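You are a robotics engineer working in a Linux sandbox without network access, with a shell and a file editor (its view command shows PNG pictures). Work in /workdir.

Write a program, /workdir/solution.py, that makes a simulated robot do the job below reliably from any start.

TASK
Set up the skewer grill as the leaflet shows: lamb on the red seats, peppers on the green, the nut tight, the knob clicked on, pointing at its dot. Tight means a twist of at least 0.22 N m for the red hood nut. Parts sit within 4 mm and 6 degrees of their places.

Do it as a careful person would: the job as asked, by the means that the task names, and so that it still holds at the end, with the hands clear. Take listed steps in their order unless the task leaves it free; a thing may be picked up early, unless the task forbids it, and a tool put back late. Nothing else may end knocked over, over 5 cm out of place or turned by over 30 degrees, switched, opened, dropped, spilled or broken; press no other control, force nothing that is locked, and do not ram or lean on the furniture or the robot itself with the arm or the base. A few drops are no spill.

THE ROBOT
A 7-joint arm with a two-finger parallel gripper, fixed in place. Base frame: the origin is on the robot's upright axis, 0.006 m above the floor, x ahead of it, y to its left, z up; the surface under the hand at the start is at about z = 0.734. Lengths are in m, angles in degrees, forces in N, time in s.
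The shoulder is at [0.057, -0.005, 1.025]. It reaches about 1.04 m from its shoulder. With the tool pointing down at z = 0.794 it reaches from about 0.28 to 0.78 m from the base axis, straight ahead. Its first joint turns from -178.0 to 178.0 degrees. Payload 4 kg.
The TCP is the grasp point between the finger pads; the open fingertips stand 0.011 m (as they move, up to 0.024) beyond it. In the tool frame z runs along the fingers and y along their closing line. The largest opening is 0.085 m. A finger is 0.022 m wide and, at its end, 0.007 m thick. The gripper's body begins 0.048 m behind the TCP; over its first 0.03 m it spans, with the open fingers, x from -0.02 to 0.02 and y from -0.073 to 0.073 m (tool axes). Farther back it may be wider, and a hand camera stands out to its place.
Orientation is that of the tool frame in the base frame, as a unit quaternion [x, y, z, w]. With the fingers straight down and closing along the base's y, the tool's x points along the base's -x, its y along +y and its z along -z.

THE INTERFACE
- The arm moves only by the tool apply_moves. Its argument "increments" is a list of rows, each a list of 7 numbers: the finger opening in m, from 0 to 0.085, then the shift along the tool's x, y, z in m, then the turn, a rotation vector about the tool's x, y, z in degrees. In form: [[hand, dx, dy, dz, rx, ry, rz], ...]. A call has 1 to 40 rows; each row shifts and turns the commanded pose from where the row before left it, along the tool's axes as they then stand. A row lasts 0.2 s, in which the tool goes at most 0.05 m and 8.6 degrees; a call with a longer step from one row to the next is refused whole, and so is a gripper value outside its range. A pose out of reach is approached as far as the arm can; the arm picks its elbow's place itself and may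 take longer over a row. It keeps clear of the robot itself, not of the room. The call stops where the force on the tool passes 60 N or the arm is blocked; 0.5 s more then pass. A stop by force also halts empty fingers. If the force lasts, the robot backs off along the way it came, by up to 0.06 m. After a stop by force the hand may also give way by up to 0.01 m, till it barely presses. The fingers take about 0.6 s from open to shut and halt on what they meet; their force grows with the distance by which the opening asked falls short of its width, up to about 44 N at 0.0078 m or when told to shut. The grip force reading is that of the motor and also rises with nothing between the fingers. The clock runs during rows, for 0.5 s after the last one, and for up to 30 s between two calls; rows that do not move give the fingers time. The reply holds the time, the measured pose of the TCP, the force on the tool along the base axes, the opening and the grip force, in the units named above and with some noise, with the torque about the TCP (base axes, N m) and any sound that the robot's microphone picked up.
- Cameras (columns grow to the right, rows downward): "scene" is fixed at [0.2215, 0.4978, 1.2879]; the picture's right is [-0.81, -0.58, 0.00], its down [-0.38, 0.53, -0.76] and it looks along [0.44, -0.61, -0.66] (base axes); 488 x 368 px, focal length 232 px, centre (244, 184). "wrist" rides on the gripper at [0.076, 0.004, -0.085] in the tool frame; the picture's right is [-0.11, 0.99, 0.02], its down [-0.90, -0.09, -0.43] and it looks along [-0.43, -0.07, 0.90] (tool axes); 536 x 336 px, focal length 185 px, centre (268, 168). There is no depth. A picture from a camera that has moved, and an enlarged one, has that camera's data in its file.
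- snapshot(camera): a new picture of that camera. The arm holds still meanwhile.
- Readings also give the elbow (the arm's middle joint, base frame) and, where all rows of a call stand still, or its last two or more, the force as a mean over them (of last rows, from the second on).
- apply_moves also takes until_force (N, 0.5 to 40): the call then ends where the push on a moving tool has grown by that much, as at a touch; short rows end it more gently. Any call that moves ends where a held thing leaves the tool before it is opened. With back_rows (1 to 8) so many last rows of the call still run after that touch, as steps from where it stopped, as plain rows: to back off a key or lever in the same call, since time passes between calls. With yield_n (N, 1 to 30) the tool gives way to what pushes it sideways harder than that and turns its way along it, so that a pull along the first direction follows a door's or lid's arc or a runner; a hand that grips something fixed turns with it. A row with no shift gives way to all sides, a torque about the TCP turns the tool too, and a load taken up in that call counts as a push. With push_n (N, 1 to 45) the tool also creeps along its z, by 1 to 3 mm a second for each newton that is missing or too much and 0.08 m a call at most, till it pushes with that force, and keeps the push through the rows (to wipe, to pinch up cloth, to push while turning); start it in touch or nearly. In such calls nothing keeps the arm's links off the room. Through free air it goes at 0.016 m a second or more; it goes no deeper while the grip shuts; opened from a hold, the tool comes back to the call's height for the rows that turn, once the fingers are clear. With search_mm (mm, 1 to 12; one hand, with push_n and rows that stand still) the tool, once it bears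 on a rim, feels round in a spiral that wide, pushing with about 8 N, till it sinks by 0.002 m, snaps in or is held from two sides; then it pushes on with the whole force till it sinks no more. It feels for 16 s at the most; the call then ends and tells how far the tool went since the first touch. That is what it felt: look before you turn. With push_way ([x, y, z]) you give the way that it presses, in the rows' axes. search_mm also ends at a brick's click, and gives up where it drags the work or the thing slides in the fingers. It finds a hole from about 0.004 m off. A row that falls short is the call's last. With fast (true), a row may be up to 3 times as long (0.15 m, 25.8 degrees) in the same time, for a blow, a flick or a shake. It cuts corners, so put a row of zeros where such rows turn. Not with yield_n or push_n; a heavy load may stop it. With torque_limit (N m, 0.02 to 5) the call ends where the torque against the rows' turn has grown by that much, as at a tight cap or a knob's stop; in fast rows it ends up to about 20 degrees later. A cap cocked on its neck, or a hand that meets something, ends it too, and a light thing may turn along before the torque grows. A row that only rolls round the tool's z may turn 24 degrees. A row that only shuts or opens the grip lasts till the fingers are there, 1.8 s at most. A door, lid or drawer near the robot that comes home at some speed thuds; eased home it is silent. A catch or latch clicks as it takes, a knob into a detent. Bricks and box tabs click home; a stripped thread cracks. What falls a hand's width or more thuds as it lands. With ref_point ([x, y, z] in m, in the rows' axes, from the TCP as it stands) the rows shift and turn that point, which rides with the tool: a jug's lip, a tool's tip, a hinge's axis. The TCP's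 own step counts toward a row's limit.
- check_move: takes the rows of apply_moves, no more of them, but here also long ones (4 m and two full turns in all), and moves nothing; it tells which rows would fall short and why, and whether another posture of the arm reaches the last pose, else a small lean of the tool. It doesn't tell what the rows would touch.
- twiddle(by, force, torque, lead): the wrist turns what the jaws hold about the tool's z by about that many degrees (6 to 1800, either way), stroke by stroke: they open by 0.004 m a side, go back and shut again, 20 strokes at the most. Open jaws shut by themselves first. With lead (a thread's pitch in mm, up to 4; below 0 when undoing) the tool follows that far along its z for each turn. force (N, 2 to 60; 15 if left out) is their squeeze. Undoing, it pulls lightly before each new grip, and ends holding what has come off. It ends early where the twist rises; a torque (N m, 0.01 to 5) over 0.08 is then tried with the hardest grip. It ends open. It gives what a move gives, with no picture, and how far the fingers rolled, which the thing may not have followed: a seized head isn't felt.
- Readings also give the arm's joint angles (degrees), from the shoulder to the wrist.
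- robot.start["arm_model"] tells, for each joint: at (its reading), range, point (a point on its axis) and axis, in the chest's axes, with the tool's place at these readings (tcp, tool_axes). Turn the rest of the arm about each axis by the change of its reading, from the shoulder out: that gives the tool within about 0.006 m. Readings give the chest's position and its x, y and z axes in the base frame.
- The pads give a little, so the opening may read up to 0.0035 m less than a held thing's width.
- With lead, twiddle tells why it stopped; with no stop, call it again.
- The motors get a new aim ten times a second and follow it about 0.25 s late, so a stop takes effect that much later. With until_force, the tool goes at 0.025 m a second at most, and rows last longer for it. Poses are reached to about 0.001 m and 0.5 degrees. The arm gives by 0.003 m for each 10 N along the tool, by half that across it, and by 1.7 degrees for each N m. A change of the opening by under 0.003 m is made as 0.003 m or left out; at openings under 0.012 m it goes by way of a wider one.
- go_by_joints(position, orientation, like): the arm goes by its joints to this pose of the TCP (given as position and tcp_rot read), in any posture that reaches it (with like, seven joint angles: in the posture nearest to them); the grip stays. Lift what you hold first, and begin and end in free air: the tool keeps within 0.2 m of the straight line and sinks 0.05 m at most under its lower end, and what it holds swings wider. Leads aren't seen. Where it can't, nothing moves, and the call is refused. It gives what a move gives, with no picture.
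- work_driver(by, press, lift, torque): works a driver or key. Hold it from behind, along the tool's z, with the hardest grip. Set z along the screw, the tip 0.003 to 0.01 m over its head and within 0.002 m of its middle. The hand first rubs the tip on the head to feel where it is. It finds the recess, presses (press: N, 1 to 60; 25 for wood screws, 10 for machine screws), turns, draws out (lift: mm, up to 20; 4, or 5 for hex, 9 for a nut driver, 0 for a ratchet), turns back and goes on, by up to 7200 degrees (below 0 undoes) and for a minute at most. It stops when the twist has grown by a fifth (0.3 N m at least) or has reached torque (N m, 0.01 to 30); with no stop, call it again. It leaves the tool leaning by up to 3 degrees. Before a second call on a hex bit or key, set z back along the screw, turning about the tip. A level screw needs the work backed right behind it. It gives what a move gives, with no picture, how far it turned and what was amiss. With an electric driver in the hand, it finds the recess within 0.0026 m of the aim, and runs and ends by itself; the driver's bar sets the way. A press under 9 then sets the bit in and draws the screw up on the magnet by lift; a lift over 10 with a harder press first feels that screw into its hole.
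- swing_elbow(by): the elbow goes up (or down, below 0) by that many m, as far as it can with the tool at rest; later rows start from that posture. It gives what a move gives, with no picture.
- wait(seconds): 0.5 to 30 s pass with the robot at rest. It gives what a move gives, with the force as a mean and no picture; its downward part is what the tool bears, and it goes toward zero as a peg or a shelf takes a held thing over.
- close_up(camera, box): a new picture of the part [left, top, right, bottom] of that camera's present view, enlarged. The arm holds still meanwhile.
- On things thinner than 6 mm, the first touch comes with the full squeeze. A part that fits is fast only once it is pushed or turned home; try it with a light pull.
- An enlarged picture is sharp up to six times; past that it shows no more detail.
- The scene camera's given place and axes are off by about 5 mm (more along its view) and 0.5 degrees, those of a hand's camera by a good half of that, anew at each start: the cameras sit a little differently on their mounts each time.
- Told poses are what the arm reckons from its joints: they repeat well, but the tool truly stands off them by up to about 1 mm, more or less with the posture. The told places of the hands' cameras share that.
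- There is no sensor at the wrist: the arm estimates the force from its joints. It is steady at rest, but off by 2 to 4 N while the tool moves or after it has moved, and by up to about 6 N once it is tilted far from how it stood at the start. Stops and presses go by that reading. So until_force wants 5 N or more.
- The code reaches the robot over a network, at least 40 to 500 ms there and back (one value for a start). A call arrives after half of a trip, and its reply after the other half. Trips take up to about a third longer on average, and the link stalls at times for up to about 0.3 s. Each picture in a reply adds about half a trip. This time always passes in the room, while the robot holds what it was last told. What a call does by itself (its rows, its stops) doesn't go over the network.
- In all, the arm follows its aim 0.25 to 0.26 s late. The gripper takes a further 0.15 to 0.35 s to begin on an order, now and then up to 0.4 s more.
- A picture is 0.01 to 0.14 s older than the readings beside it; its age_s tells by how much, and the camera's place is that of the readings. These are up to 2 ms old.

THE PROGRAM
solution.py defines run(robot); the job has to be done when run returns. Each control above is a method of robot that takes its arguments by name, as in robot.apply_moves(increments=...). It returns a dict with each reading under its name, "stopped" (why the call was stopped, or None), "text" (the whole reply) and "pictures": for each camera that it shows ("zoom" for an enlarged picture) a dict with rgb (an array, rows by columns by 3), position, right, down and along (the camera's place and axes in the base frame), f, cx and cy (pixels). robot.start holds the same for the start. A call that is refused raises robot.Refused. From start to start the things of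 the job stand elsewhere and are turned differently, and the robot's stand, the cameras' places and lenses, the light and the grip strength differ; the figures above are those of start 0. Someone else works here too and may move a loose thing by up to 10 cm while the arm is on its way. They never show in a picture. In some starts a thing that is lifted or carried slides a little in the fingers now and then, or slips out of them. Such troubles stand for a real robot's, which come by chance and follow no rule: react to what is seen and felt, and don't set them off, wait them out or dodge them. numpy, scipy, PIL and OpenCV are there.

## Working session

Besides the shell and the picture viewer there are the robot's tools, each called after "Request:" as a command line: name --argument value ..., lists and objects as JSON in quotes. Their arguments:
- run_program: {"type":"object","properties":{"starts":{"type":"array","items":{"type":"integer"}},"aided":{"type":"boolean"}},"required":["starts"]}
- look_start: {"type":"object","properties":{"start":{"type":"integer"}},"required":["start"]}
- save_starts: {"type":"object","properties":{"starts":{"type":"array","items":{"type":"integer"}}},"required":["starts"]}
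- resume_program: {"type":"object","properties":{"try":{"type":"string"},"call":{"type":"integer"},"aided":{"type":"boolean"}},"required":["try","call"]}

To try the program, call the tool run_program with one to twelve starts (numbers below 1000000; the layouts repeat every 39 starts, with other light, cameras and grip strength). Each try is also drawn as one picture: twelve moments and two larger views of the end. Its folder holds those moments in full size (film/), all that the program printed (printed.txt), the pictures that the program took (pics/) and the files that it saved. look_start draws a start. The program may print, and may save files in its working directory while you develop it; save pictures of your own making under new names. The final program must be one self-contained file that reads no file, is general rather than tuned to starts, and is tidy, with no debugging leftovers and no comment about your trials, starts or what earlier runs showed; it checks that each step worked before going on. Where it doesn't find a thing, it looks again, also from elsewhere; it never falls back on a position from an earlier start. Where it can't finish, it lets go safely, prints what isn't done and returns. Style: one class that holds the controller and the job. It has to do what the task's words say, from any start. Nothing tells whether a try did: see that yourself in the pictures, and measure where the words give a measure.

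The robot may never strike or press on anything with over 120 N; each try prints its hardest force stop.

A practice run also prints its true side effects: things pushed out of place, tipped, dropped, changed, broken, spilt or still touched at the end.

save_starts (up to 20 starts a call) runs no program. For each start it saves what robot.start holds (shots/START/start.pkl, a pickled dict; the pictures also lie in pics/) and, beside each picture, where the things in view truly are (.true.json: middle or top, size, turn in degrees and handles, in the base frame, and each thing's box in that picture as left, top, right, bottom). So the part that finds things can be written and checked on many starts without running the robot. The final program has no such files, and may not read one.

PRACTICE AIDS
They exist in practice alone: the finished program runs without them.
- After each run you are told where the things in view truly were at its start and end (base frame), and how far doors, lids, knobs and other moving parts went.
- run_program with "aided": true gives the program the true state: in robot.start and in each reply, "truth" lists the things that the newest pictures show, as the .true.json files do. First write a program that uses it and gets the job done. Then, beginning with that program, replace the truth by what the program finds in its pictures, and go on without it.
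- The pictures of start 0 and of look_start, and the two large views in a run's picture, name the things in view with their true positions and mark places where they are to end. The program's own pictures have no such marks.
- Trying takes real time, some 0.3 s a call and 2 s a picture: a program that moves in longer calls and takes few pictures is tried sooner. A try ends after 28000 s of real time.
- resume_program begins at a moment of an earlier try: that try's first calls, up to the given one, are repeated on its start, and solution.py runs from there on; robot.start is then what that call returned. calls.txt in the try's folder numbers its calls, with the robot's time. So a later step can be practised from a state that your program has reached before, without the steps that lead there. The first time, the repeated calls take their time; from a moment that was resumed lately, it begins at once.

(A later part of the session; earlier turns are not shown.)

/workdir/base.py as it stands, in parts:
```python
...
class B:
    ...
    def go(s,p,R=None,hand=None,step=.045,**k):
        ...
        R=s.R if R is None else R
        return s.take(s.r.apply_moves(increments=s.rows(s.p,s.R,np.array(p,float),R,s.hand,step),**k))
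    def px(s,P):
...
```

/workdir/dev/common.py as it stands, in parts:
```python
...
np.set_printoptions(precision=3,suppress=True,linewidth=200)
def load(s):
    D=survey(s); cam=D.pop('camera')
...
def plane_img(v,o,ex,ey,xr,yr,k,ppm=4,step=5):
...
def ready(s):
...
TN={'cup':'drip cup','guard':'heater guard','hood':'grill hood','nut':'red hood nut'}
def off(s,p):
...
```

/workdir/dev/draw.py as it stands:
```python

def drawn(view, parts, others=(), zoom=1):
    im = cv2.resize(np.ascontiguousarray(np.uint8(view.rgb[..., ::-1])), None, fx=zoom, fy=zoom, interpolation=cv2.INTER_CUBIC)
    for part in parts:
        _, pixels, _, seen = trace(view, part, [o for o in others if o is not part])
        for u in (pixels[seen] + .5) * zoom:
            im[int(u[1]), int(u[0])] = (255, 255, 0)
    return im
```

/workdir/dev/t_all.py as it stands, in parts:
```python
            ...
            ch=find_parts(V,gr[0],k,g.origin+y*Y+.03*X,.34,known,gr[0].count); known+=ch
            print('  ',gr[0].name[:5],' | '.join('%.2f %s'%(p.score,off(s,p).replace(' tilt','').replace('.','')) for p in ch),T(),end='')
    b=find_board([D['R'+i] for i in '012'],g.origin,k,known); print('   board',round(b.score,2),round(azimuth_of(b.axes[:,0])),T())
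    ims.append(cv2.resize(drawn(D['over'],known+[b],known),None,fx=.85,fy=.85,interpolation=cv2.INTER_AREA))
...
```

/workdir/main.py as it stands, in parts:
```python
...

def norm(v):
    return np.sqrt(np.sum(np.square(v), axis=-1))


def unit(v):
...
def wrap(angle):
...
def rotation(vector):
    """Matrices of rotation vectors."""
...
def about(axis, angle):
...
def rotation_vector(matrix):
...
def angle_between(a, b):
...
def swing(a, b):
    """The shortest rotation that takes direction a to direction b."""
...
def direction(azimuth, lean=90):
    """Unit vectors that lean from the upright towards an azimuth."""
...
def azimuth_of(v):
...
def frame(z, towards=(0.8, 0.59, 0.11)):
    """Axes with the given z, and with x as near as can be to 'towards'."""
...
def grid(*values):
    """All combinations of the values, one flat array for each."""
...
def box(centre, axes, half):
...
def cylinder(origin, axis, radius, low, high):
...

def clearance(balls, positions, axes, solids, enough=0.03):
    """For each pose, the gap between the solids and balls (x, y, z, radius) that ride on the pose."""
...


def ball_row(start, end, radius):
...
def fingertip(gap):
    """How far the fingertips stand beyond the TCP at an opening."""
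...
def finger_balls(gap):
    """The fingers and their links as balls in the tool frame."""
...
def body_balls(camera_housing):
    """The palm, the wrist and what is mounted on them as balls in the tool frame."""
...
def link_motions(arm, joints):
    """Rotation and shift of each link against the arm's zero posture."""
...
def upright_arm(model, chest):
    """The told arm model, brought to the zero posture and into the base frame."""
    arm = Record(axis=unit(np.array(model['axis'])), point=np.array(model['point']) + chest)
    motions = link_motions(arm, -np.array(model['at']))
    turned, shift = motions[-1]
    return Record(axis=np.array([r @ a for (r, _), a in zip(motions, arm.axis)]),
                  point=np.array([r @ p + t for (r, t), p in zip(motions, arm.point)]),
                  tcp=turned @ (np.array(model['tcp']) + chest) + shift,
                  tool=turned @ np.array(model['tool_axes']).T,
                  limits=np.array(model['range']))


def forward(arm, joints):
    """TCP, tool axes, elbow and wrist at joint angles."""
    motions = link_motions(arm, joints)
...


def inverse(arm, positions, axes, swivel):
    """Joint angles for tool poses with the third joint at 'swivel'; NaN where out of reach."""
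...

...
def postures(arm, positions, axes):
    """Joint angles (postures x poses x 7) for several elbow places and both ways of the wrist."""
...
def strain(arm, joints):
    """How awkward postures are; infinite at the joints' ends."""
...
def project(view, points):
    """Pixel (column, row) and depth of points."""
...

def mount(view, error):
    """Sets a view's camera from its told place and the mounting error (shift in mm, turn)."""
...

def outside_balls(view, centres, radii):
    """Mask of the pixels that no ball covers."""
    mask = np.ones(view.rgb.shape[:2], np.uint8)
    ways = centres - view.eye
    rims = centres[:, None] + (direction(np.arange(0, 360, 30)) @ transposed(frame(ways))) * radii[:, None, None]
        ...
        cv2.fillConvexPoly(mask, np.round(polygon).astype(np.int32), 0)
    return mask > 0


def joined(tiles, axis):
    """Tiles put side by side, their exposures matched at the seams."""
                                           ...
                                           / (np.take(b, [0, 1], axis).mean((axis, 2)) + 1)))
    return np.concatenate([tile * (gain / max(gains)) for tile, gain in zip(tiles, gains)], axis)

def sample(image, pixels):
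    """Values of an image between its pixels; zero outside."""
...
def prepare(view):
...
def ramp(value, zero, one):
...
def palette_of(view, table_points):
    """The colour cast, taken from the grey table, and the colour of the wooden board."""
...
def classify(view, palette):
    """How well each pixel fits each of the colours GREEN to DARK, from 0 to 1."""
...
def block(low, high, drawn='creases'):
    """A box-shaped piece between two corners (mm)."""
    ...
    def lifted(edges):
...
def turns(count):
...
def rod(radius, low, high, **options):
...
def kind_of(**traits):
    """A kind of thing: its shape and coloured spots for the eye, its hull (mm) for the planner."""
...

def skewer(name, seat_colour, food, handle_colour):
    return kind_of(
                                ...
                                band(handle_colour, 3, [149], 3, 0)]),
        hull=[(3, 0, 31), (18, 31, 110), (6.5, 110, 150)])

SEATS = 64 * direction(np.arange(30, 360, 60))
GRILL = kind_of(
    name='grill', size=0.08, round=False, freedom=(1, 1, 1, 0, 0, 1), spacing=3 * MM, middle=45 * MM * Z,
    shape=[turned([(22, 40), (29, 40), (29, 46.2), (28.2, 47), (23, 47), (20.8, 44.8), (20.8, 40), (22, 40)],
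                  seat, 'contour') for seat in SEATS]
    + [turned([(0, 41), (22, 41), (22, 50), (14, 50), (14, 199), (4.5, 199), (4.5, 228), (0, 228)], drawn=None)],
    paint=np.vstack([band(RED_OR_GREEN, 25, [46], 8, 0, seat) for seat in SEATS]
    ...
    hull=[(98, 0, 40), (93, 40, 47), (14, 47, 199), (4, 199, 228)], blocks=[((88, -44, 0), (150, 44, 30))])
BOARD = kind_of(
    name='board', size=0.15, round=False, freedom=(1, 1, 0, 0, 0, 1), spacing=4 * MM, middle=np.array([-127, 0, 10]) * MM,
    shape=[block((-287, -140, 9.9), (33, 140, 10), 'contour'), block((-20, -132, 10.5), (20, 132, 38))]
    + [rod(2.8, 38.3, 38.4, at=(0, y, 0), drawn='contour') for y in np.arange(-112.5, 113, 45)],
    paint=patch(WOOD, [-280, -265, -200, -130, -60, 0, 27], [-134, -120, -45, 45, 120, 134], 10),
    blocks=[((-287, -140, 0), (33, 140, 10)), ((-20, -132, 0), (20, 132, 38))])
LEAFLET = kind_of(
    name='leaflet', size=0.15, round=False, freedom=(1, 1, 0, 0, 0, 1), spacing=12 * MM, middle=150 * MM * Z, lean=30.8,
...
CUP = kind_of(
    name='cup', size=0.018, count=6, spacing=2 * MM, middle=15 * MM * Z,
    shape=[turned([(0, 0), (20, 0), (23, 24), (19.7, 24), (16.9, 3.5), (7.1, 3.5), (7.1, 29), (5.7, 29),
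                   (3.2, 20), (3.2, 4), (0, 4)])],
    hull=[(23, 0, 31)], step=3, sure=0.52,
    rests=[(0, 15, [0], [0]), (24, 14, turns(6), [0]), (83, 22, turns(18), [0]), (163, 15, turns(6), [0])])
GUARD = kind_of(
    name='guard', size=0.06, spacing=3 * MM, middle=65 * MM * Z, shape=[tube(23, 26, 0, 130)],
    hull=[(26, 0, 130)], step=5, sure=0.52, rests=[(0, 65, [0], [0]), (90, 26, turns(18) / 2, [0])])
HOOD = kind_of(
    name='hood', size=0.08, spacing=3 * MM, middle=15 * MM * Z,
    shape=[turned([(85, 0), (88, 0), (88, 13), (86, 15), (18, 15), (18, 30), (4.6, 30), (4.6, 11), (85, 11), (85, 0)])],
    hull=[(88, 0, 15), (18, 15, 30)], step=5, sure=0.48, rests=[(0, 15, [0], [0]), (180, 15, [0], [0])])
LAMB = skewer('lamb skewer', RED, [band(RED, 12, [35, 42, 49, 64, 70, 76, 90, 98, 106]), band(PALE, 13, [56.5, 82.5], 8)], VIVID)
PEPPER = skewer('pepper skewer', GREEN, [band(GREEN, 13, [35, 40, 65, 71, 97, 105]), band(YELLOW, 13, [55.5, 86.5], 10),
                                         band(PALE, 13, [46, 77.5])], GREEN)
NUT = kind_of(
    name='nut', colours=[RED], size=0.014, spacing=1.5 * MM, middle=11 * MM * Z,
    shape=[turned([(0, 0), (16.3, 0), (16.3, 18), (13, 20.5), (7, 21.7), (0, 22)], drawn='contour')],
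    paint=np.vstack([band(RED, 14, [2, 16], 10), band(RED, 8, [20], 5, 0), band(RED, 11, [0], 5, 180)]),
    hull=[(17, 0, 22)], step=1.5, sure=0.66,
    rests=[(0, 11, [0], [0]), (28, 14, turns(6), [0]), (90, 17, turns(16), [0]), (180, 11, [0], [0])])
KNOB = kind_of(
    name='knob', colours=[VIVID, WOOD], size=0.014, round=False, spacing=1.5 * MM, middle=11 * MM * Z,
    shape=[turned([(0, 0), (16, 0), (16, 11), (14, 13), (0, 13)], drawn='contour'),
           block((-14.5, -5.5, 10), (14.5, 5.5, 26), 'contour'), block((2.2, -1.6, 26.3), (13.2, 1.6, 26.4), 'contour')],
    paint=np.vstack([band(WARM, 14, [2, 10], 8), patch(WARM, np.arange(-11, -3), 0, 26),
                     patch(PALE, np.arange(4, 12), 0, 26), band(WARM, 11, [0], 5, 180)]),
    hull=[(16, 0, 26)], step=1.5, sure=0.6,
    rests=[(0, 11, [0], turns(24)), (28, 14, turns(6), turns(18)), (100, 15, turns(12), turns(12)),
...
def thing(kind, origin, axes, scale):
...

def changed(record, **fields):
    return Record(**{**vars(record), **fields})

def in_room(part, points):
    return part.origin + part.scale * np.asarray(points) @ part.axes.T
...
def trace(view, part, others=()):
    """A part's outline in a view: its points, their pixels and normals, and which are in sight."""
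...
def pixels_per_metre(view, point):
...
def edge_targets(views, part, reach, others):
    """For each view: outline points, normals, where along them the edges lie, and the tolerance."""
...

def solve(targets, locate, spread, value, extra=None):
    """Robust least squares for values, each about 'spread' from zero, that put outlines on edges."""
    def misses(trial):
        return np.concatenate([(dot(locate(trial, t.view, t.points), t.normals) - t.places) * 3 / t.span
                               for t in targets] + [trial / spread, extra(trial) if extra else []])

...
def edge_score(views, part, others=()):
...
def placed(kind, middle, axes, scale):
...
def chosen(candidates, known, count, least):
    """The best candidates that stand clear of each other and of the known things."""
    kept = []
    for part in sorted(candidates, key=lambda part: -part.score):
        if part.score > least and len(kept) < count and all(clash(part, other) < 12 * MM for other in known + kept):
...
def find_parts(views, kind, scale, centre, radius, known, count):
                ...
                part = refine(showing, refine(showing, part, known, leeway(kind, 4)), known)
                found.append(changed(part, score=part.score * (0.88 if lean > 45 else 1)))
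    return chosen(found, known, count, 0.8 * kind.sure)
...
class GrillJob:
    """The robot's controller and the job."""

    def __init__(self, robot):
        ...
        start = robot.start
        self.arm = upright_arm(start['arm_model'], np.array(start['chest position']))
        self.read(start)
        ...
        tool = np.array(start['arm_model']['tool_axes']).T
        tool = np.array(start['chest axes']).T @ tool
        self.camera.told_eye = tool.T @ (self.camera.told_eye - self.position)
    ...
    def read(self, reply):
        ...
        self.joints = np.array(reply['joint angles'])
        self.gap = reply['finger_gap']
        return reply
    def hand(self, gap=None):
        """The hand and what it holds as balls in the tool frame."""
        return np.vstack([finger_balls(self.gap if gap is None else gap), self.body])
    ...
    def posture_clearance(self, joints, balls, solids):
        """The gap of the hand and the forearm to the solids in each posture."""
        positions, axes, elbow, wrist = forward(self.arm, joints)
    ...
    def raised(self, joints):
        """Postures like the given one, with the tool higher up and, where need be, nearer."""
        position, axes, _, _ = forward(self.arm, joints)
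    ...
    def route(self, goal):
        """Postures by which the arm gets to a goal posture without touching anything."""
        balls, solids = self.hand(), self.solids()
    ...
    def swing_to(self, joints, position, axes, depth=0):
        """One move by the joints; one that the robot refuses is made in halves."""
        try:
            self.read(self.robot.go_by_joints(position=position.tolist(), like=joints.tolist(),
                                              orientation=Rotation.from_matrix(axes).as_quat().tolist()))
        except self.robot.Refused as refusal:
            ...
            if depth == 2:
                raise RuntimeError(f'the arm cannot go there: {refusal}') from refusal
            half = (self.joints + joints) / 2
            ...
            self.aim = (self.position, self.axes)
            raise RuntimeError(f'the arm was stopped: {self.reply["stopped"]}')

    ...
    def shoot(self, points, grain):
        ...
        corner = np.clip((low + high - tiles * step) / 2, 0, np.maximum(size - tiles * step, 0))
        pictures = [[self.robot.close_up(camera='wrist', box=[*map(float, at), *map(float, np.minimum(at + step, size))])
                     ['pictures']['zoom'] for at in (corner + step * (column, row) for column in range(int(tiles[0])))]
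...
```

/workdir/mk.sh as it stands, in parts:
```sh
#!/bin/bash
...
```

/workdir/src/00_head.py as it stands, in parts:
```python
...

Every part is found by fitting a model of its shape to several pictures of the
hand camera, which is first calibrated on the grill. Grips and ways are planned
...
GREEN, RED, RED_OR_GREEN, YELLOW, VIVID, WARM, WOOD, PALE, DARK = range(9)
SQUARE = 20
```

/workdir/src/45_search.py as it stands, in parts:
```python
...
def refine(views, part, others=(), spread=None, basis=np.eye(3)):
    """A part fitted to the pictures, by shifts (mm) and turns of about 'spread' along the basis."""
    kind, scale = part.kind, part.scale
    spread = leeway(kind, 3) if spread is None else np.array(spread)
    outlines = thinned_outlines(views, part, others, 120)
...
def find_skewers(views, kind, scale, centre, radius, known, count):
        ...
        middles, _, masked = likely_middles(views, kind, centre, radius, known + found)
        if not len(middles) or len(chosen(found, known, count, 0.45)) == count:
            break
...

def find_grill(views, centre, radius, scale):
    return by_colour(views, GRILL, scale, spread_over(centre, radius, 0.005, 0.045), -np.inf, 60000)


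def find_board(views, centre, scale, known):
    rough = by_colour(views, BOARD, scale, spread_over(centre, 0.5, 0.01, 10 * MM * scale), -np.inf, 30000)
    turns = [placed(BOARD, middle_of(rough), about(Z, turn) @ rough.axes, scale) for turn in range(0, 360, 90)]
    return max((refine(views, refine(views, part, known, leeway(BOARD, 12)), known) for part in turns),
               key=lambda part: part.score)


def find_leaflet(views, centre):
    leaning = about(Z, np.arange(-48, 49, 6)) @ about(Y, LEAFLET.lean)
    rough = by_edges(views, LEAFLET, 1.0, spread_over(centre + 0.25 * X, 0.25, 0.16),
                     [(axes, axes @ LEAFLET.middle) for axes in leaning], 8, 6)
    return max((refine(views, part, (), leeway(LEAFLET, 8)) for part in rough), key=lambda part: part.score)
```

View /workdir/v/a0.png

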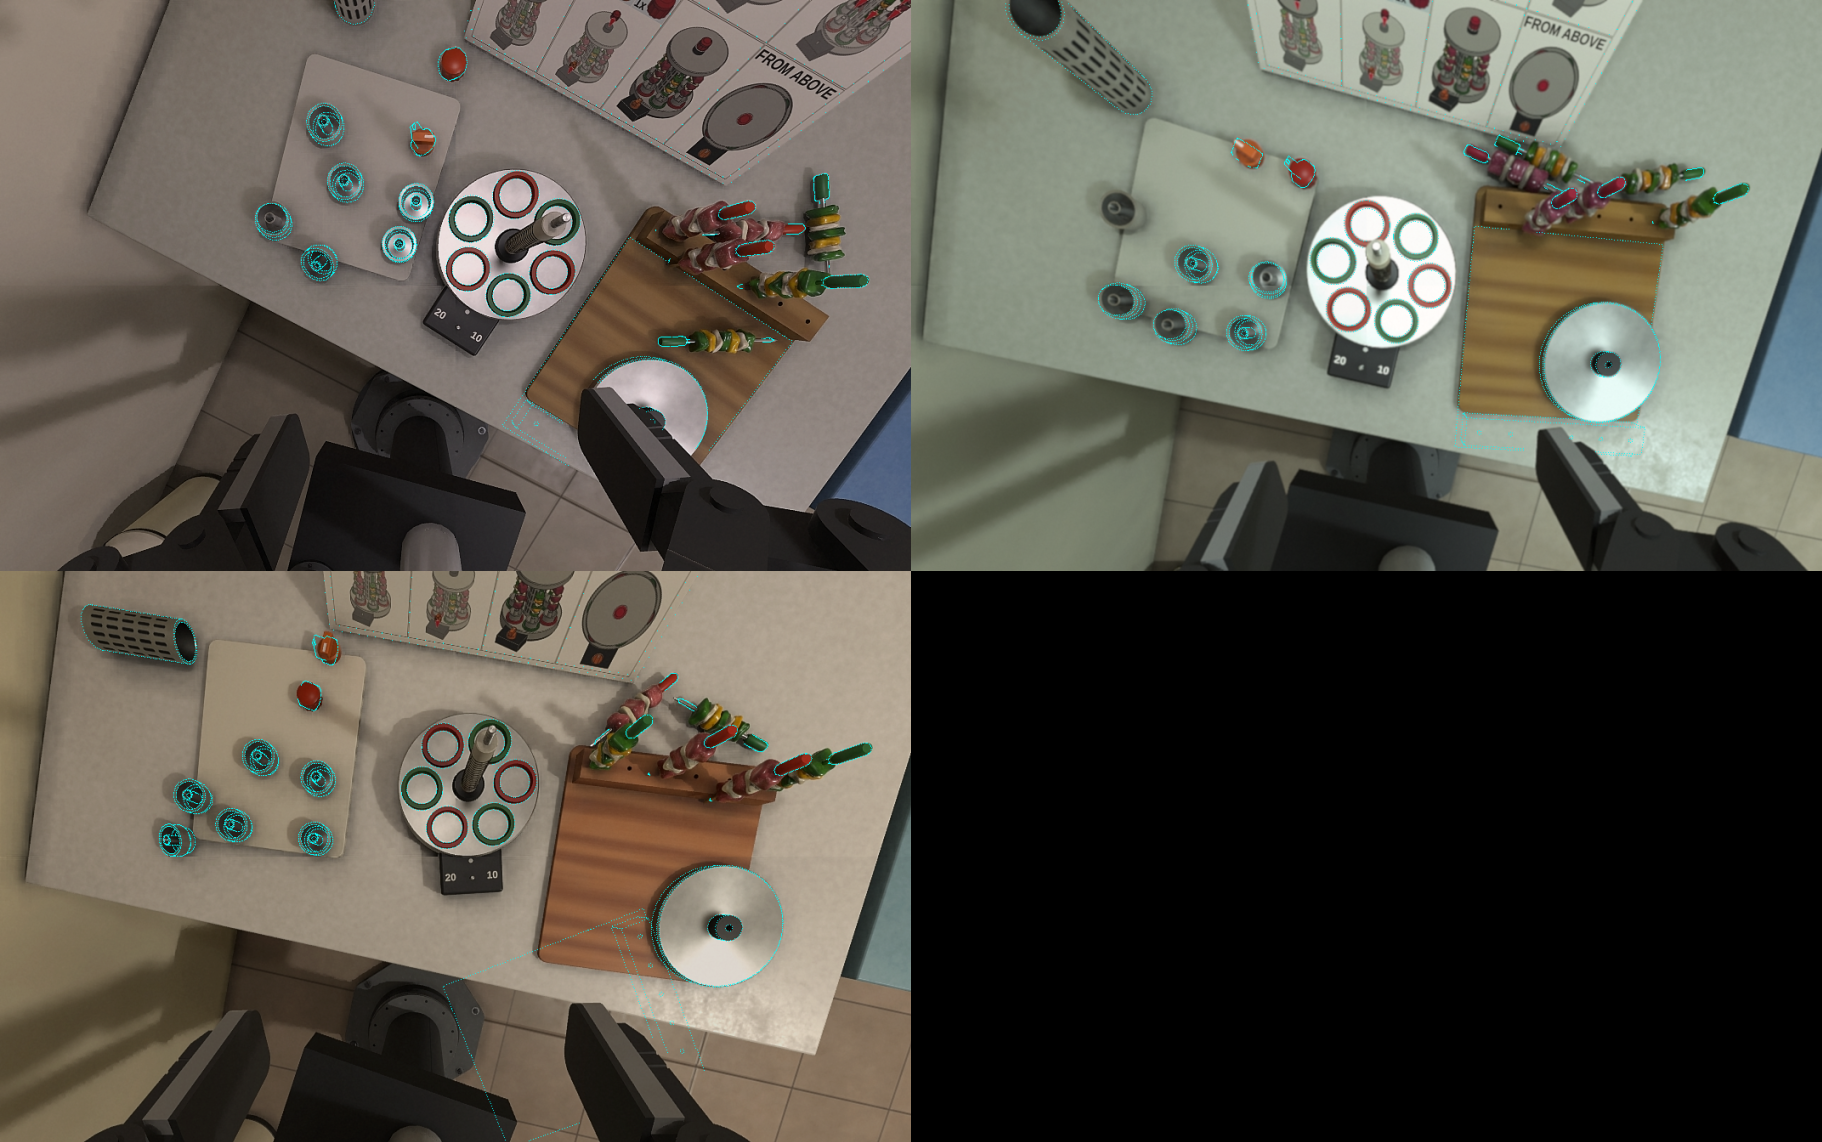

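```bash
cd /workdir && python3 - <<'E'
s=open('src/45_search.py').read()
a=s.index('def find_grill'); b=s.index('def find_leaflet')
s=s[:a]+'''def find_grill(views, centre, radius, scale):
    rough = by_colour(views, GRILL, scale, spread_over(centre, radius, 0.005, GRILL.middle[2]), -np.inf, 60000)
    axes = about(Z, turns(6)) @ rough.axes
    scores = paint_scores(views, GRILL, scale, np.tile(middle_of(rough), (6, 1)), axes)
    return changed(rough, axes=axes[scores.argmax()], score=scores.max())


def find_board(views, centre, scale):
    points = spread_over(centre, 0.5, 0.01)
    spot = points[blob_scores(views, points, [WOOD], 0.28).argmax()]
    poses = [(axes, BOARD.middle * Z * scale) for axes in about(Z, turns(90))]
    showing = best_views(views, spot, 6)
    return max((refine(showing, refine(showing, part, (), leeway(BOARD, 6)))
                for part in by_edges(views, BOARD, scale, [spot], poses, 9, 5)), key=lambda part: part.score)


'''+s[b:]
s=s.replace('''    kind, scale = part.kind, part.scale
    spread =''','''    if not views:
        return changed(part, score=0.0)
    kind, scale = part.kind, part.scale
    spread =''')
s=s.replace("count, 0.45)) == count","count, 0.42)) == count").replace("count, 0.45)","count, 0.42)")
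open('src/45_search.py','w').write(s)
s=open('dev/t_all.py').read()
s=s.replace("find_board([D['R'+i] for i in '012'],g.origin,k,known)","find_board([D['R'+i] for i in '012']+[D['over']],g.origin,k)").replace("off(s,p).replace(' tilt','').replace('.','')","short(s,p)")
s=s.replace("ims=[]\n","""ims=[]
def short(s,p):
    T=[t for t in truth(s) if t['name']==TN.get(p.kind.name,p.kind.name)]; tilt=angle_between(p.axes[:,2],Z)
    if not T: return '%.0f'%tilt
    c=in_room(p,Z*p.kind.hull[-1][2]/2*MM); t=min(T,key=lambda t:norm(t['centre']-c))
    return 'BAD '+off(s,p) if norm(t['centre']-c)>.009 or abs(tilt-t['tilt'])>8 else ''
""",1).replace("' | '.join","''.join")
open('dev/t_all.py','w').write(s)
E
./mk.sh dev/survey.py; export OMP_NUM_THREADS=1; python3 dev/t_all.py 0 3 11 6 2 20 > v/o1 2>&1 & python3 dev/t_all.py 35 28 37 21 24 38 > v/o2 2>&1; wait; cat v/o1 v/o2
```

```text
== 0 grill 0.74 [-5.  5. 20.] 0 leaf 0.69 [ 0.214 -0.068] -12 (4s)
   lamb  0.59 0.57 0.55  (2s)   peppe 0.66 0.63 0.50  (2s)   hood 0.68  (1s)   knob 0.75 0 (4s)   nut 0.80  (0s)   guard 0.55  (1s)   cup 0.73 0.70 0.66 0.63 0.61 0.58  (4s)   board 0.55 -16 (6s)
== 3 grill 0.72 [-2. -1. 21.] 0 leaf 0.51 [0.232 0.015] 3 (4s)
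   lamb  0.50 0.46 0.45  (2s)   peppe 0.64 0.55 0.51  (2s)   hood 0.54  (2s)   knob 0.66 0 (3s)   nut 0.78  (0s)   guard 0.55  (1s)   cup 0.59 0.59 0.55 0.52 0.52 0.52  (26s)   board 0.49 11 (6s)
== 11 grill 0.82 [  6.  -1. -29.] 0 leaf 0.64 [0.182 0.041] 9 (4s)
   lamb  0.66 0.63 0.61  (2s)   peppe 0.67 0.59 0.55  (2s)   hood 0.62  (3s)   knob 0.76 1 (4s)   nut 0.83  (0s)   guard 0.59  (7s)   cup 0.68 0.68 0.68 0.67 0.62 0.54  (4s)   board 0.49 12 (6s)
== 6 grill 0.79 [ 0. -5. 12.] 1 leaf 0.59 [0.211 0.095] -1 (4s)
   lamb  0.54 0.46 0.43  (2s)   peppe 0.56 0.56 0.52  (2s)   hood 0.63  (2s)   knob 0.73 1 (2s)   nut 0.79  (0s)   guard 0.51  (5s)   cup 0.64 0.63 0.61 0.59 0.54 0.54  (3s)   board 0.44 7 (5s)
== 2 grill 0.7 [  4.  -4. -31.] 1 leaf 0.68 [ 0.21  -0.026] 3 (4s)
   lamb  0.62 0.53 0.52  (2s)   peppe 0.65 0.64 0.57  (2s)   hood 0.66  (2s)   knob 0.78 1 (2s)   nut 0.81  (0s)   guard 0.76  (2s)   cup 0.69 0.68 0.65 0.64 0.63 0.62  (3s)   board 0.52 3 (5s)
== 20 grill 0.84 [ -2.   1. -30.] 0 leaf 0.63 [0.335 0.138] 16 (4s)
   lamb  0.61 0.60 0.56  (2s)   peppe 0.64 0.54 0.42  (2s)   hood 0.65  (3s)   knob 0.71 2 (3s)   nut 0.81  (0s)   guard 0.71  (2s)   cup 0.68 0.65 0.64 0.64 0.57 0.52  (24s)   board 0.48 11 (5s)
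== 35 grill 0.68 [-6. -2. 22.] 1 leaf 0.57 [ 0.191 -0.078] -1 (4s)
   lamb  0.57 0.52  (4s)   peppe 0.63 0.62 0.53  (2s)   hood 0.63  (2s)   knob 0.69 2 (3s)   nut 0.76  (0s)   guard 0.52  (7s)   cup 0.66 0.64 0.64 0.60 0.58 0.57  (3s)   board 0.43 3 (6s)
== 28 grill 0.47 [ 159. -241.  -39.] 24 leaf 0.43 [ 0.207 -0.02 ] -3 (4s)
   lamb  0.48 0.48 BAD [ 0. -1. -4.] tilt 100/880.46  (2s)   peppe 0.52 0.50 0.47  (2s)   hood 0.49  (3s)   knob 0.54 3 (12s)   nut 0.74  (0s)   guard 0.62  (2s)   cup 0.55 0.54 0.52 0.51 0.50 0.44 BAD [-1.  2. -4.] tilt 173/0 (27s)   board 0.55 -3 (6s)
== 37 grill 0.74 [-13.  10.  37.] 0 leaf 0.59 [ 0.162 -0.036] -8 (4s)
   lamb  0.54 0.52 0.51  (2s)   peppe 0.65 0.53 0.49  (2s)   hood 0.57  (2s)   knob 0.70 2 (3s)   nut 0.71  (0s)   guard 0.58  (2s)   cup 0.64 0.64 0.63 0.60 0.58 0.57  (4s)   board 0.59 0 (6s)
== 21 grill 0.78 [  2.   4. -36.] 0 leaf 0.65 [0.25 0.06] 14 (4s)
   lamb  0.65 0.61 0.56  (2s)   peppe 0.69 0.65 0.55  (2s)   hood 0.62  (2s)   knob 0.75 3 (3s)   nut 0.84  (0s)   guard 0.71  (2s)   cup 0.69 0.62 0.62 0.62 0.60 0.59  (3s)   board 0.59 21 (5s)
== 24 grill 0.77 [-4.  2. 13.] 0 leaf 0.61 [0.22  0.002] 0 (3s)
   lamb  0.58 BAD [-4. -2.  7.] tilt 96/870.57 0.46  (2s)   peppe 0.57 0.54  (3s)   hood 0.60  (2s)   knob 0.73 1 (2s)   nut 0.82  (0s)   guard 0.56  (2s)   cup 0.68 0.63 0.61 0.60 0.60 0.55  (3s)   board 0.53 12 (5s)
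== 38 grill 0.75 [  0.   1. -13.] 0 leaf 0.54 [ 0.229 -0.015] 10 (4s)
   lamb  0.54 BAD [-16.   9.  31.] tilt 122/920.53 0.51  (2s)   peppe 0.67 0.51 0.49  (2s)   hood 0.59  (2s)   knob 0.63 1 (3s)   nut 0.77  (0s)   guard 0.75  (2s)   cup 0.65 0.64 0.63 0.63 0.61 0.56  (3s)   board 0.44 25 (5s)
```

```bash
cd /workdir && cat > dev/v7.py <<'E'
from common import *
ims=[]
for s in (0,2,3,11,20,21,24,28,35,37):
    D,g=ready(s); lf=find_leaflet([D[x] for x in('over','leaf')],g.origin); ey=lf.axes[:,1]; ex=np.cross(ey,Z)
    im=plane_img(D['over'],lf.origin,-ey,ex,(-1000,800),(-900,100),1,.21,100)
    for p,c in [(t['centre'],(0,0,255)) for t in truth(s) if 'guard' in t['name']]+[((0,0,0),(0,255,0))]:
        d=(np.array(p)-lf.origin)*1e3; cv2.circle(im,(int((1000-d@ey)*.21),int((100-d@ex)*.21)),3,c,-1)
    print(s,((g.origin-lf.origin)@np.array([ex,ey]).T).round(2),end=' ')
    ims.append(cv2.resize(im,None,fx=1.25,fy=1.25))
sheet(ims,'v/a.png',4)
E
python3 dev/v7.py
```

```text
0 [-0.22  0.02] 2 [-0.21  0.04] 3 [-0.23 -0.  ] 11 [-0.19 -0.01] 20 [-0.36 -0.04] 21 [-0.26  0.  ] 24 [-0.22 -0.  ] 28 [-0.21  0.01] 35 [-0.19  0.08] 37 [-0.17  0.01] 
```

View /workdir/v/a.png

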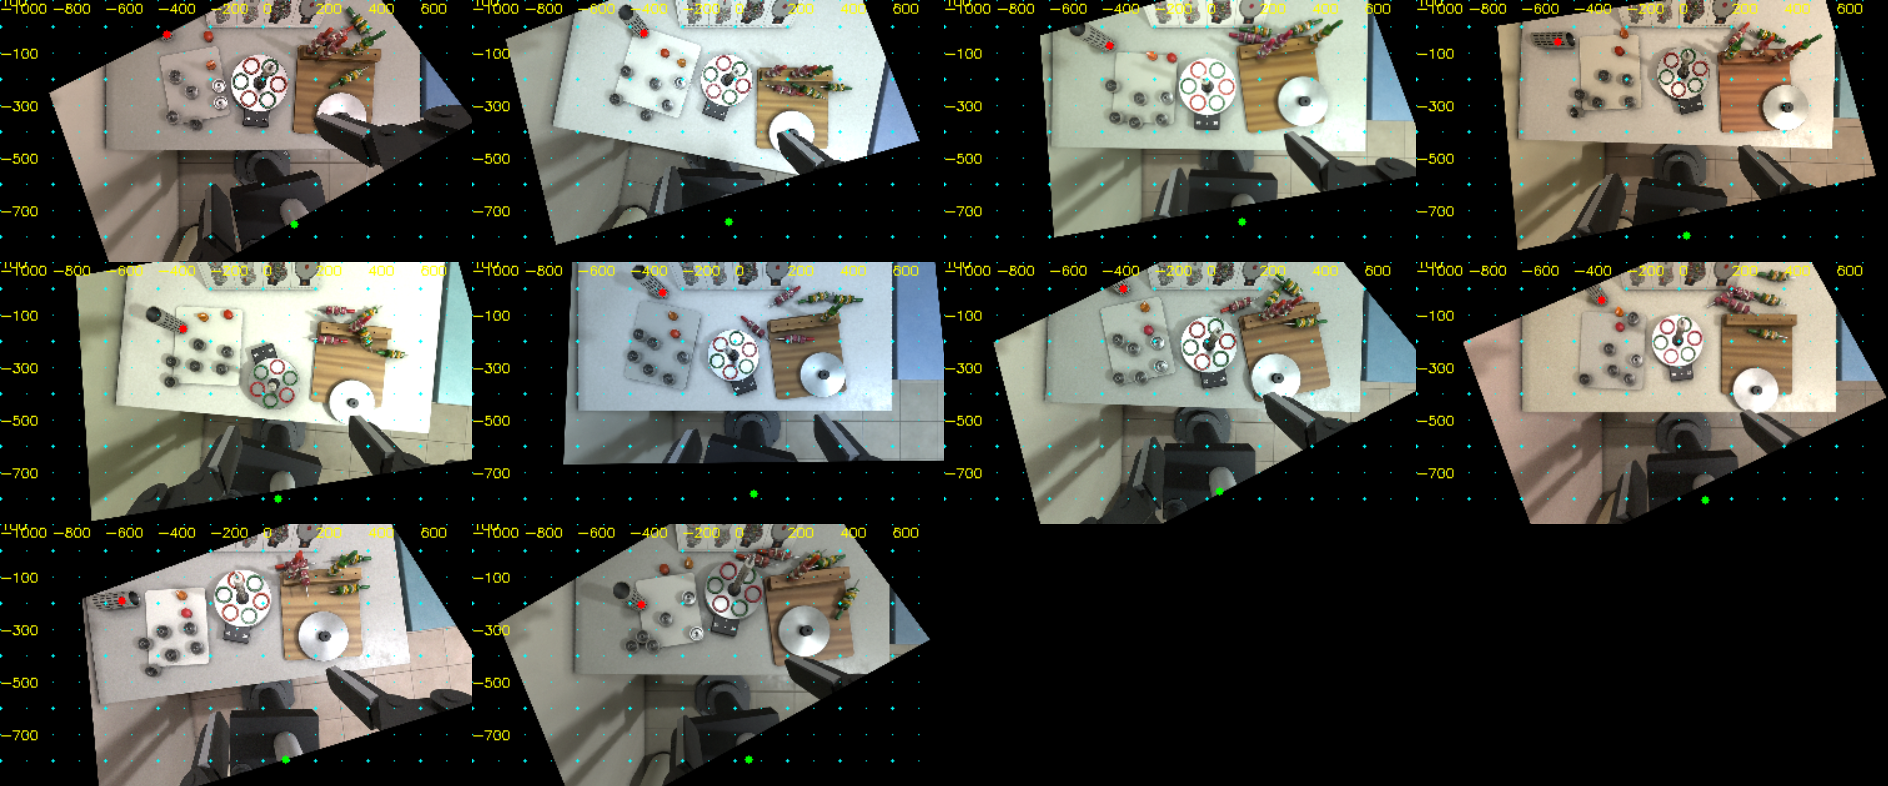

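```bash
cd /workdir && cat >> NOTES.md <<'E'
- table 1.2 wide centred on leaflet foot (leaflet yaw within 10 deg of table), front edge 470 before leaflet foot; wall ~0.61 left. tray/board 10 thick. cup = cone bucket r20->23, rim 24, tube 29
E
python3 - <<'E'
s=open('src/10_geometry.py').read()
s=s.replace('''def inverse(arm''','''def joint_lines(arm, joints):
    """Direction of each joint's axis, and a point on it."""
    motions = link_motions(arm, joints)
    return (np.array([turned @ axis for (turned, _), axis in zip(motions, arm.axis)]),
            np.array([turned @ point + shift for (turned, shift), point in zip(motions, arm.point)]))


def arm_error(lines, zero_errors):
    """The rotation and shift by which the hand stands off its told pose, given the joints' zero errors."""
    turns = lines[0] * zero_errors[:, None]
    return rotation(turns.sum(0)), -np.radians(np.cross(turns, lines[1]).sum(0))


def inverse(arm''')
s=s.replace('''    motions = link_motions(arm, -np.array(model['at']))
    turned, shift = motions[-1]
    return Record(axis=np.array([r @ a for (r, _), a in zip(motions, arm.axis)]),
                  point=np.array([r @ p + t for (r, t), p in zip(motions, arm.point)]),
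                  tcp=turned @ (np.array(model['tcp']) + chest) + shift,
                  tool=turned @ np.array(model['tool_axes']).T,
                  limits=np.array(model['range']))
''','''    axis, point = joint_lines(arm, -np.array(model['at']))
    turned, shift = link_motions(arm, -np.array(model['at']))[-1]
    limits = np.array(model['range'], float)
    limits[0] = -95, 88  # beyond this the arm comes near its stand's pole
    return Record(axis=axis, point=point, tcp=turned @ (np.array(model['tcp']) + chest) + shift,
                  tool=turned @ np.array(model['tool_axes']).T, limits=limits)
''')
open('src/10_geometry.py','w').write(s)
s=open('src/20_pictures.py').read()
a=s.index('def mount'); b=s.index('def outside_balls')
s=s[:a]+'''def corrected(view, errors):
    """A view whose camera is set right for the errors: its own shift (mm) and turn, and the joints' zeros."""
    turned, shift = arm_error(view.lines, errors[6:])
    return changed(view, eye=turned @ (view.told_eye + view.told_axes @ errors[:3] * MM) + shift,
                   axes=turned @ view.told_axes @ rotation(errors[3:6]))


def view_of(picture, lines):
    return Record(rgb=np.float32(picture['rgb']), f=picture['f'], lines=lines,
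                  middle=np.array([picture['cx'], picture['cy']]) - 0.5, told_eye=np.array(picture['position']),
                  told_axes=np.array([picture[key] for key in ('right', 'down', 'along')]).T)


'''+s[b:]
s=s.replace("    mask = np.ones(view.rgb.shape[:2], np.uint8)\n","    mask = np.pad(np.ones(np.subtract(view.rgb.shape[:2], 2), np.float32), 1)\n").replace("    return mask > 0\n","    return mask\n")
s=s.replace("return np.concatenate([tile * (gain / max(gains))","return np.concatenate([tile * np.float32(gain / max(gains))")
open('src/20_pictures.py','w').write(s)
s=open('src/40_fit.py').read()
ch=s[s.index('def changed'):s.index('def in_room')]
s=s.replace(ch,'').replace("def solve(targets, locate, spread, value, extra=None):","def solve(targets, locate, spread, value):").replace("[trial / spread, extra(trial) if extra else []]","[trial / spread]")
open('src/40_fit.py','w').write(s)
s=open('src/10_geometry.py').read(); open('src/10_geometry.py','w').write(s.replace("def norm(v)",ch+"def norm(v)"))
s=open('dev/common.py').read()
s=s.replace("def load(s):","""def mount(view,error):
    view.eye = view.told_eye + view.told_axes @ error[:3] * MM; view.axes = view.told_axes @ rotation(error[3:]); return view
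def load(s):""",1)
open('dev/common.py','w').write(s)

s=open('src/35_parts.py').read()
s=s.replace('''def skewer(''','''def grip(width, height, pitch, depth, cost=0.0, spin=0, final=True):
    """A grip across a part's axis at a height, the fingertips 'depth' beyond that point (mm).

    A positive pitch swings the part's foot towards the camera. A grip that is not 'final'
    serves only to lay the part down where it can be gripped better.
    """
    return Record(width=width * MM, height=height * MM, depth=depth * MM, cost=cost, final=final,
                  tool=about(Z, spin) @ about(Y, 180 - pitch))


def low_grip(width, height, pitch, lowest, **options):
    """A grip whose fingertips reach down to the height 'lowest'."""
    depth = (height - lowest - 11 * abs(np.sin(np.radians(pitch)))) / np.cos(np.radians(pitch))
    return grip(width, height, pitch, depth, **options)


def handle_grip(pitch, beyond):
    """A grip on a skewer's handle whose fingertips reach 'beyond' its axis."""
    sine, cosine = np.abs(np.sin(np.radians(pitch))), np.cos(np.radians(pitch))
    final = 35 <= pitch <= 60
    return grip(13, 134 - 9 * cosine, pitch, (beyond - 11 * abs(cosine)) / sine, final=final,
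                cost=(12 - beyond) / 4 + (abs(pitch - 48) / 15 if final else 0))


def skewer(''')
s=s.replace("hull=[(3, 0, 31), (18, 31, 110), (6.5, 110, 150)])","""hull=[(3, 0, 31), (17, 31, 110), (6.5, 110, 150)], entry=27,
        grips=[handle_grip(pitch, beyond) for pitch in (37, 48, 59) for beyond in (8.5, 12)]
        + [handle_grip(pitch * side, 8) for pitch in (50, 70, 90, 110, 130) for side in (-1, 1) if pitch * side != 50]
        + [grip(13, 134, pitch, 12) for pitch in (-25, 0, 25)])""")
s=s.replace("hull=[(23, 0, 31)],","""grips=[low_grip(46, 23, pitch, lowest, cost=abs(pitch) / 30 + (lowest - 9.5) / 3)
           for pitch in (-30, -18, 0, 18, 30) for lowest in (9.5, 12)]
    + [grip(46, 20, pitch, 10, cost=2, final=False) for pitch in (-140, -90, -45, 45, 90, 140, 180)],
    entry=8, hull=[(23, 0, 25), (7, 25, 31)],""")
s=s.replace("hull=[(26, 0, 130)],","""grips=[grip(52, 104, pitch * side, 11, cost=abs(pitch - 50) / 30) for pitch in (40, 52, 65, 80) for side in (-1, 1)]
    + [grip(52, 65, 90, 11, final=False), grip(52, 118, 0, 10, final=False)],
    entry=188, hull=[(26, 0, 130)],""")
s=s.replace("hull=[(88, 0, 15), (18, 15, 30)],","""grips=[low_grip(36, 26, pitch, 17, cost=abs(pitch) / 8) for pitch in (-24, -12, 0, 12, 24)],
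    entry=40, hull=[(88, 0, 15), (18, 15, 30)],""")
s=s.replace("hull=[(17, 0, 22)],","""grips=[low_grip(33, 12, pitch, lowest, cost=lowest / 3 + abs(pitch) / 20, final=not pitch and lowest < 5)
           for pitch in (-45, -20, 0, 20, 45) for lowest in (3, 11)]
    + [grip(33, 10, pitch, 5, cost=3, final=False) for pitch in (-135, -90, 90, 135)],
    entry=0, hull=[(17, 0, 22)],""")
s=s.replace("hull=[(16, 0, 26)],","""grips=[low_grip(11, 22, pitch, 14, cost=abs(pitch) / 20, spin=spin) for pitch in (-28, -16, 0, 16, 28) for spin in (0, 180)],
    entry=12, hull=[(16, 0, 26)],""")
s=s.replace("LEAFLET = kind_of(","""TABLE = kind_of(
    name='table', size=0.5, round=False, freedom=(1, 1, 0, 0, 0, 1), spacing=20 * MM, middle=np.zeros(3),
    shape=[block((-470, -600, -0.1), (400, 600, 0), 'contour')],
    blocks=[((-470, -1200, -40), (400, 600, 0)), ((-1500, 605, -700), (600, 700, 1500)),
            ((400, -1200, -700), (500, 700, 1500))])
LEAFLET = kind_of(""")
s=s.replace("BOARD = kind_of(","""GRILL_DETAILS = [rod(4, 199.5, 227, drawn='contour'), rod(97.5, 0, 39.5, drawn=None),
                 block((90, -44, 29.4), (150, 44, 29.5), 'contour'), rod(3, 30, 42, at=(127, 0, 0), drawn='contour'),
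                 rod(3, 30, 30.1, at=(102.5, 0, 0), drawn='contour')]
BOARD = kind_of(""").replace("(14, 199), (4.5, 199), (4.5, 228), (0, 228)]","(14, 199), (3.9, 199), (3.9, 226), (0, 226)]")
open('src/35_parts.py','w').write(s)

s=open('src/45_search.py').read()
s=s.replace("found.append(changed(part, score=part.score * (0.88 if lean > 45 else 1)))","found.append(part)")
s=s.replace("sorted(candidates, key=lambda part: -part.score):","sorted(candidates, key=lambda part: -part.score * (7 + part.axes[2, 2] * bool(part.kind.rests))):")
s=s.replace('"""The best candidates that stand clear of each other and of the known things."""','"""The best candidates, upright ones rather, that stand clear of each other and of the known things."""')
a=s.index('def find_grill'); b=s.index('def find_board')
s=s[:a]+'''def find_grill(views, centre, radius, scale):
    """The likeliest pose of the grill by its coloured seats and dark control box."""
    points = spread_over(centre, radius, 0.01, GRILL.middle[2])
    spots = points[distinct(blob_scores(views, points, [RED_OR_GREEN], 0.3), points, 0.09, 6)]
    rough = max((by_colour(views, GRILL, scale, spread_over(spot, 0.06, 0.003), -np.inf) for spot in spots),
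                key=lambda part: part.score)
    axes = about(Z, turns(6)) @ rough.axes
    scores = paint_scores(views, GRILL, scale, np.tile(middle_of(rough), (6, 1)), axes)
    return changed(rough, axes=axes[scores.argmax()], score=scores.max())


def calibrate(sightings, grill):
    """The errors of camera and joints, and the grill, from pairs of a view and the grill as fitted to it alone."""
    def posed(value):
        return thing(GRILL, grill.origin + value[13:16] * MM, about(Z, value[16]) @ grill.axes, grill.scale + value[17])

    targets = [edge_targets([view], seen, MM, ())[0] for view, seen in sightings]
    spread = np.array([3] * 3 + [0.3] * 3 + [0.1] * 7 + [30] * 3 + [10, 0.1]) / 3
    value = np.zeros(18)
    for slack in (100, 10, 3, 1, 1):
        value = solve([changed(target, span=target.span * slack) for target in targets],
                      lambda trial, view, points: project(corrected(view, trial[:13]), in_room(posed(trial), points))[0],
                      spread * slack, value)
    return value[:13], posed(value)


'''+s[b:]
s+='''
def find_table(views, leaflet):
    poses = [(axes, np.zeros(3)) for axes in about(Z, azimuth_of(leaflet.axes[:, 0]) + np.arange(-20, 20.1, 0.7))]
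    return max((refine(views, part, (), leeway(TABLE, 8)) for part in by_edges(views, TABLE, 1.0, [leaflet.origin], poses, 9, 4)),
               key=lambda part: part.score)

'''
open('src/45_search.py','w').write(s)
E
cat > src/50_arm.py <<'E'

# ---------------------------------------------------------------- the robot at work

def carried(part, position, axes):
    """A part that is given in a frame, seen from outside that frame."""
    return changed(part, origin=position + axes @ part.origin, axes=axes @ part.axes)


def relative(part, position, axes):
    return carried(part, -position @ axes, axes.T)


def holding(part, grip):
    """A part in the tool frame, as a grip holds it."""
    tcp = grip.height * part.scale * Z + grip.tool[:, 2] * (grip.depth * part.scale - fingertip(grip.width * part.scale))
    return changed(part, origin=-tcp @ grip.tool, axes=grip.tool.T, grip=grip, width=grip.width * part.scale)


def corners(centre, radius):
    return centre + np.column_stack(grid(*[(-radius, radius)] * 3)) * 0.75


class GrillJob:
    """The robot's controller and the job."""

    def __init__(self, robot):
        self.robot = robot
        start = robot.start
        self.arm = upright_arm(start['arm_model'], np.array(start['chest position']))
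        self.errors = np.zeros(13)
        self.read(start)
        self.aim = (self.position, self.axes)
        self.opening = OPEN
        camera = view_of(start['pictures']['wrist'], np.zeros((2, 7, 3)))
        tool = np.array(start['chest axes']).T @ np.array(start['arm_model']['tool_axes']).T
        self.camera = corrected(changed(camera, told_eye=(camera.told_eye - self.position) @ tool,
                                        told_axes=tool.T @ camera.told_axes), self.errors)
        self.body = body_balls(self.camera.eye - 0.04 * self.camera.axes[:, 2])
        self.palette = self.grill = self.table = self.held = None
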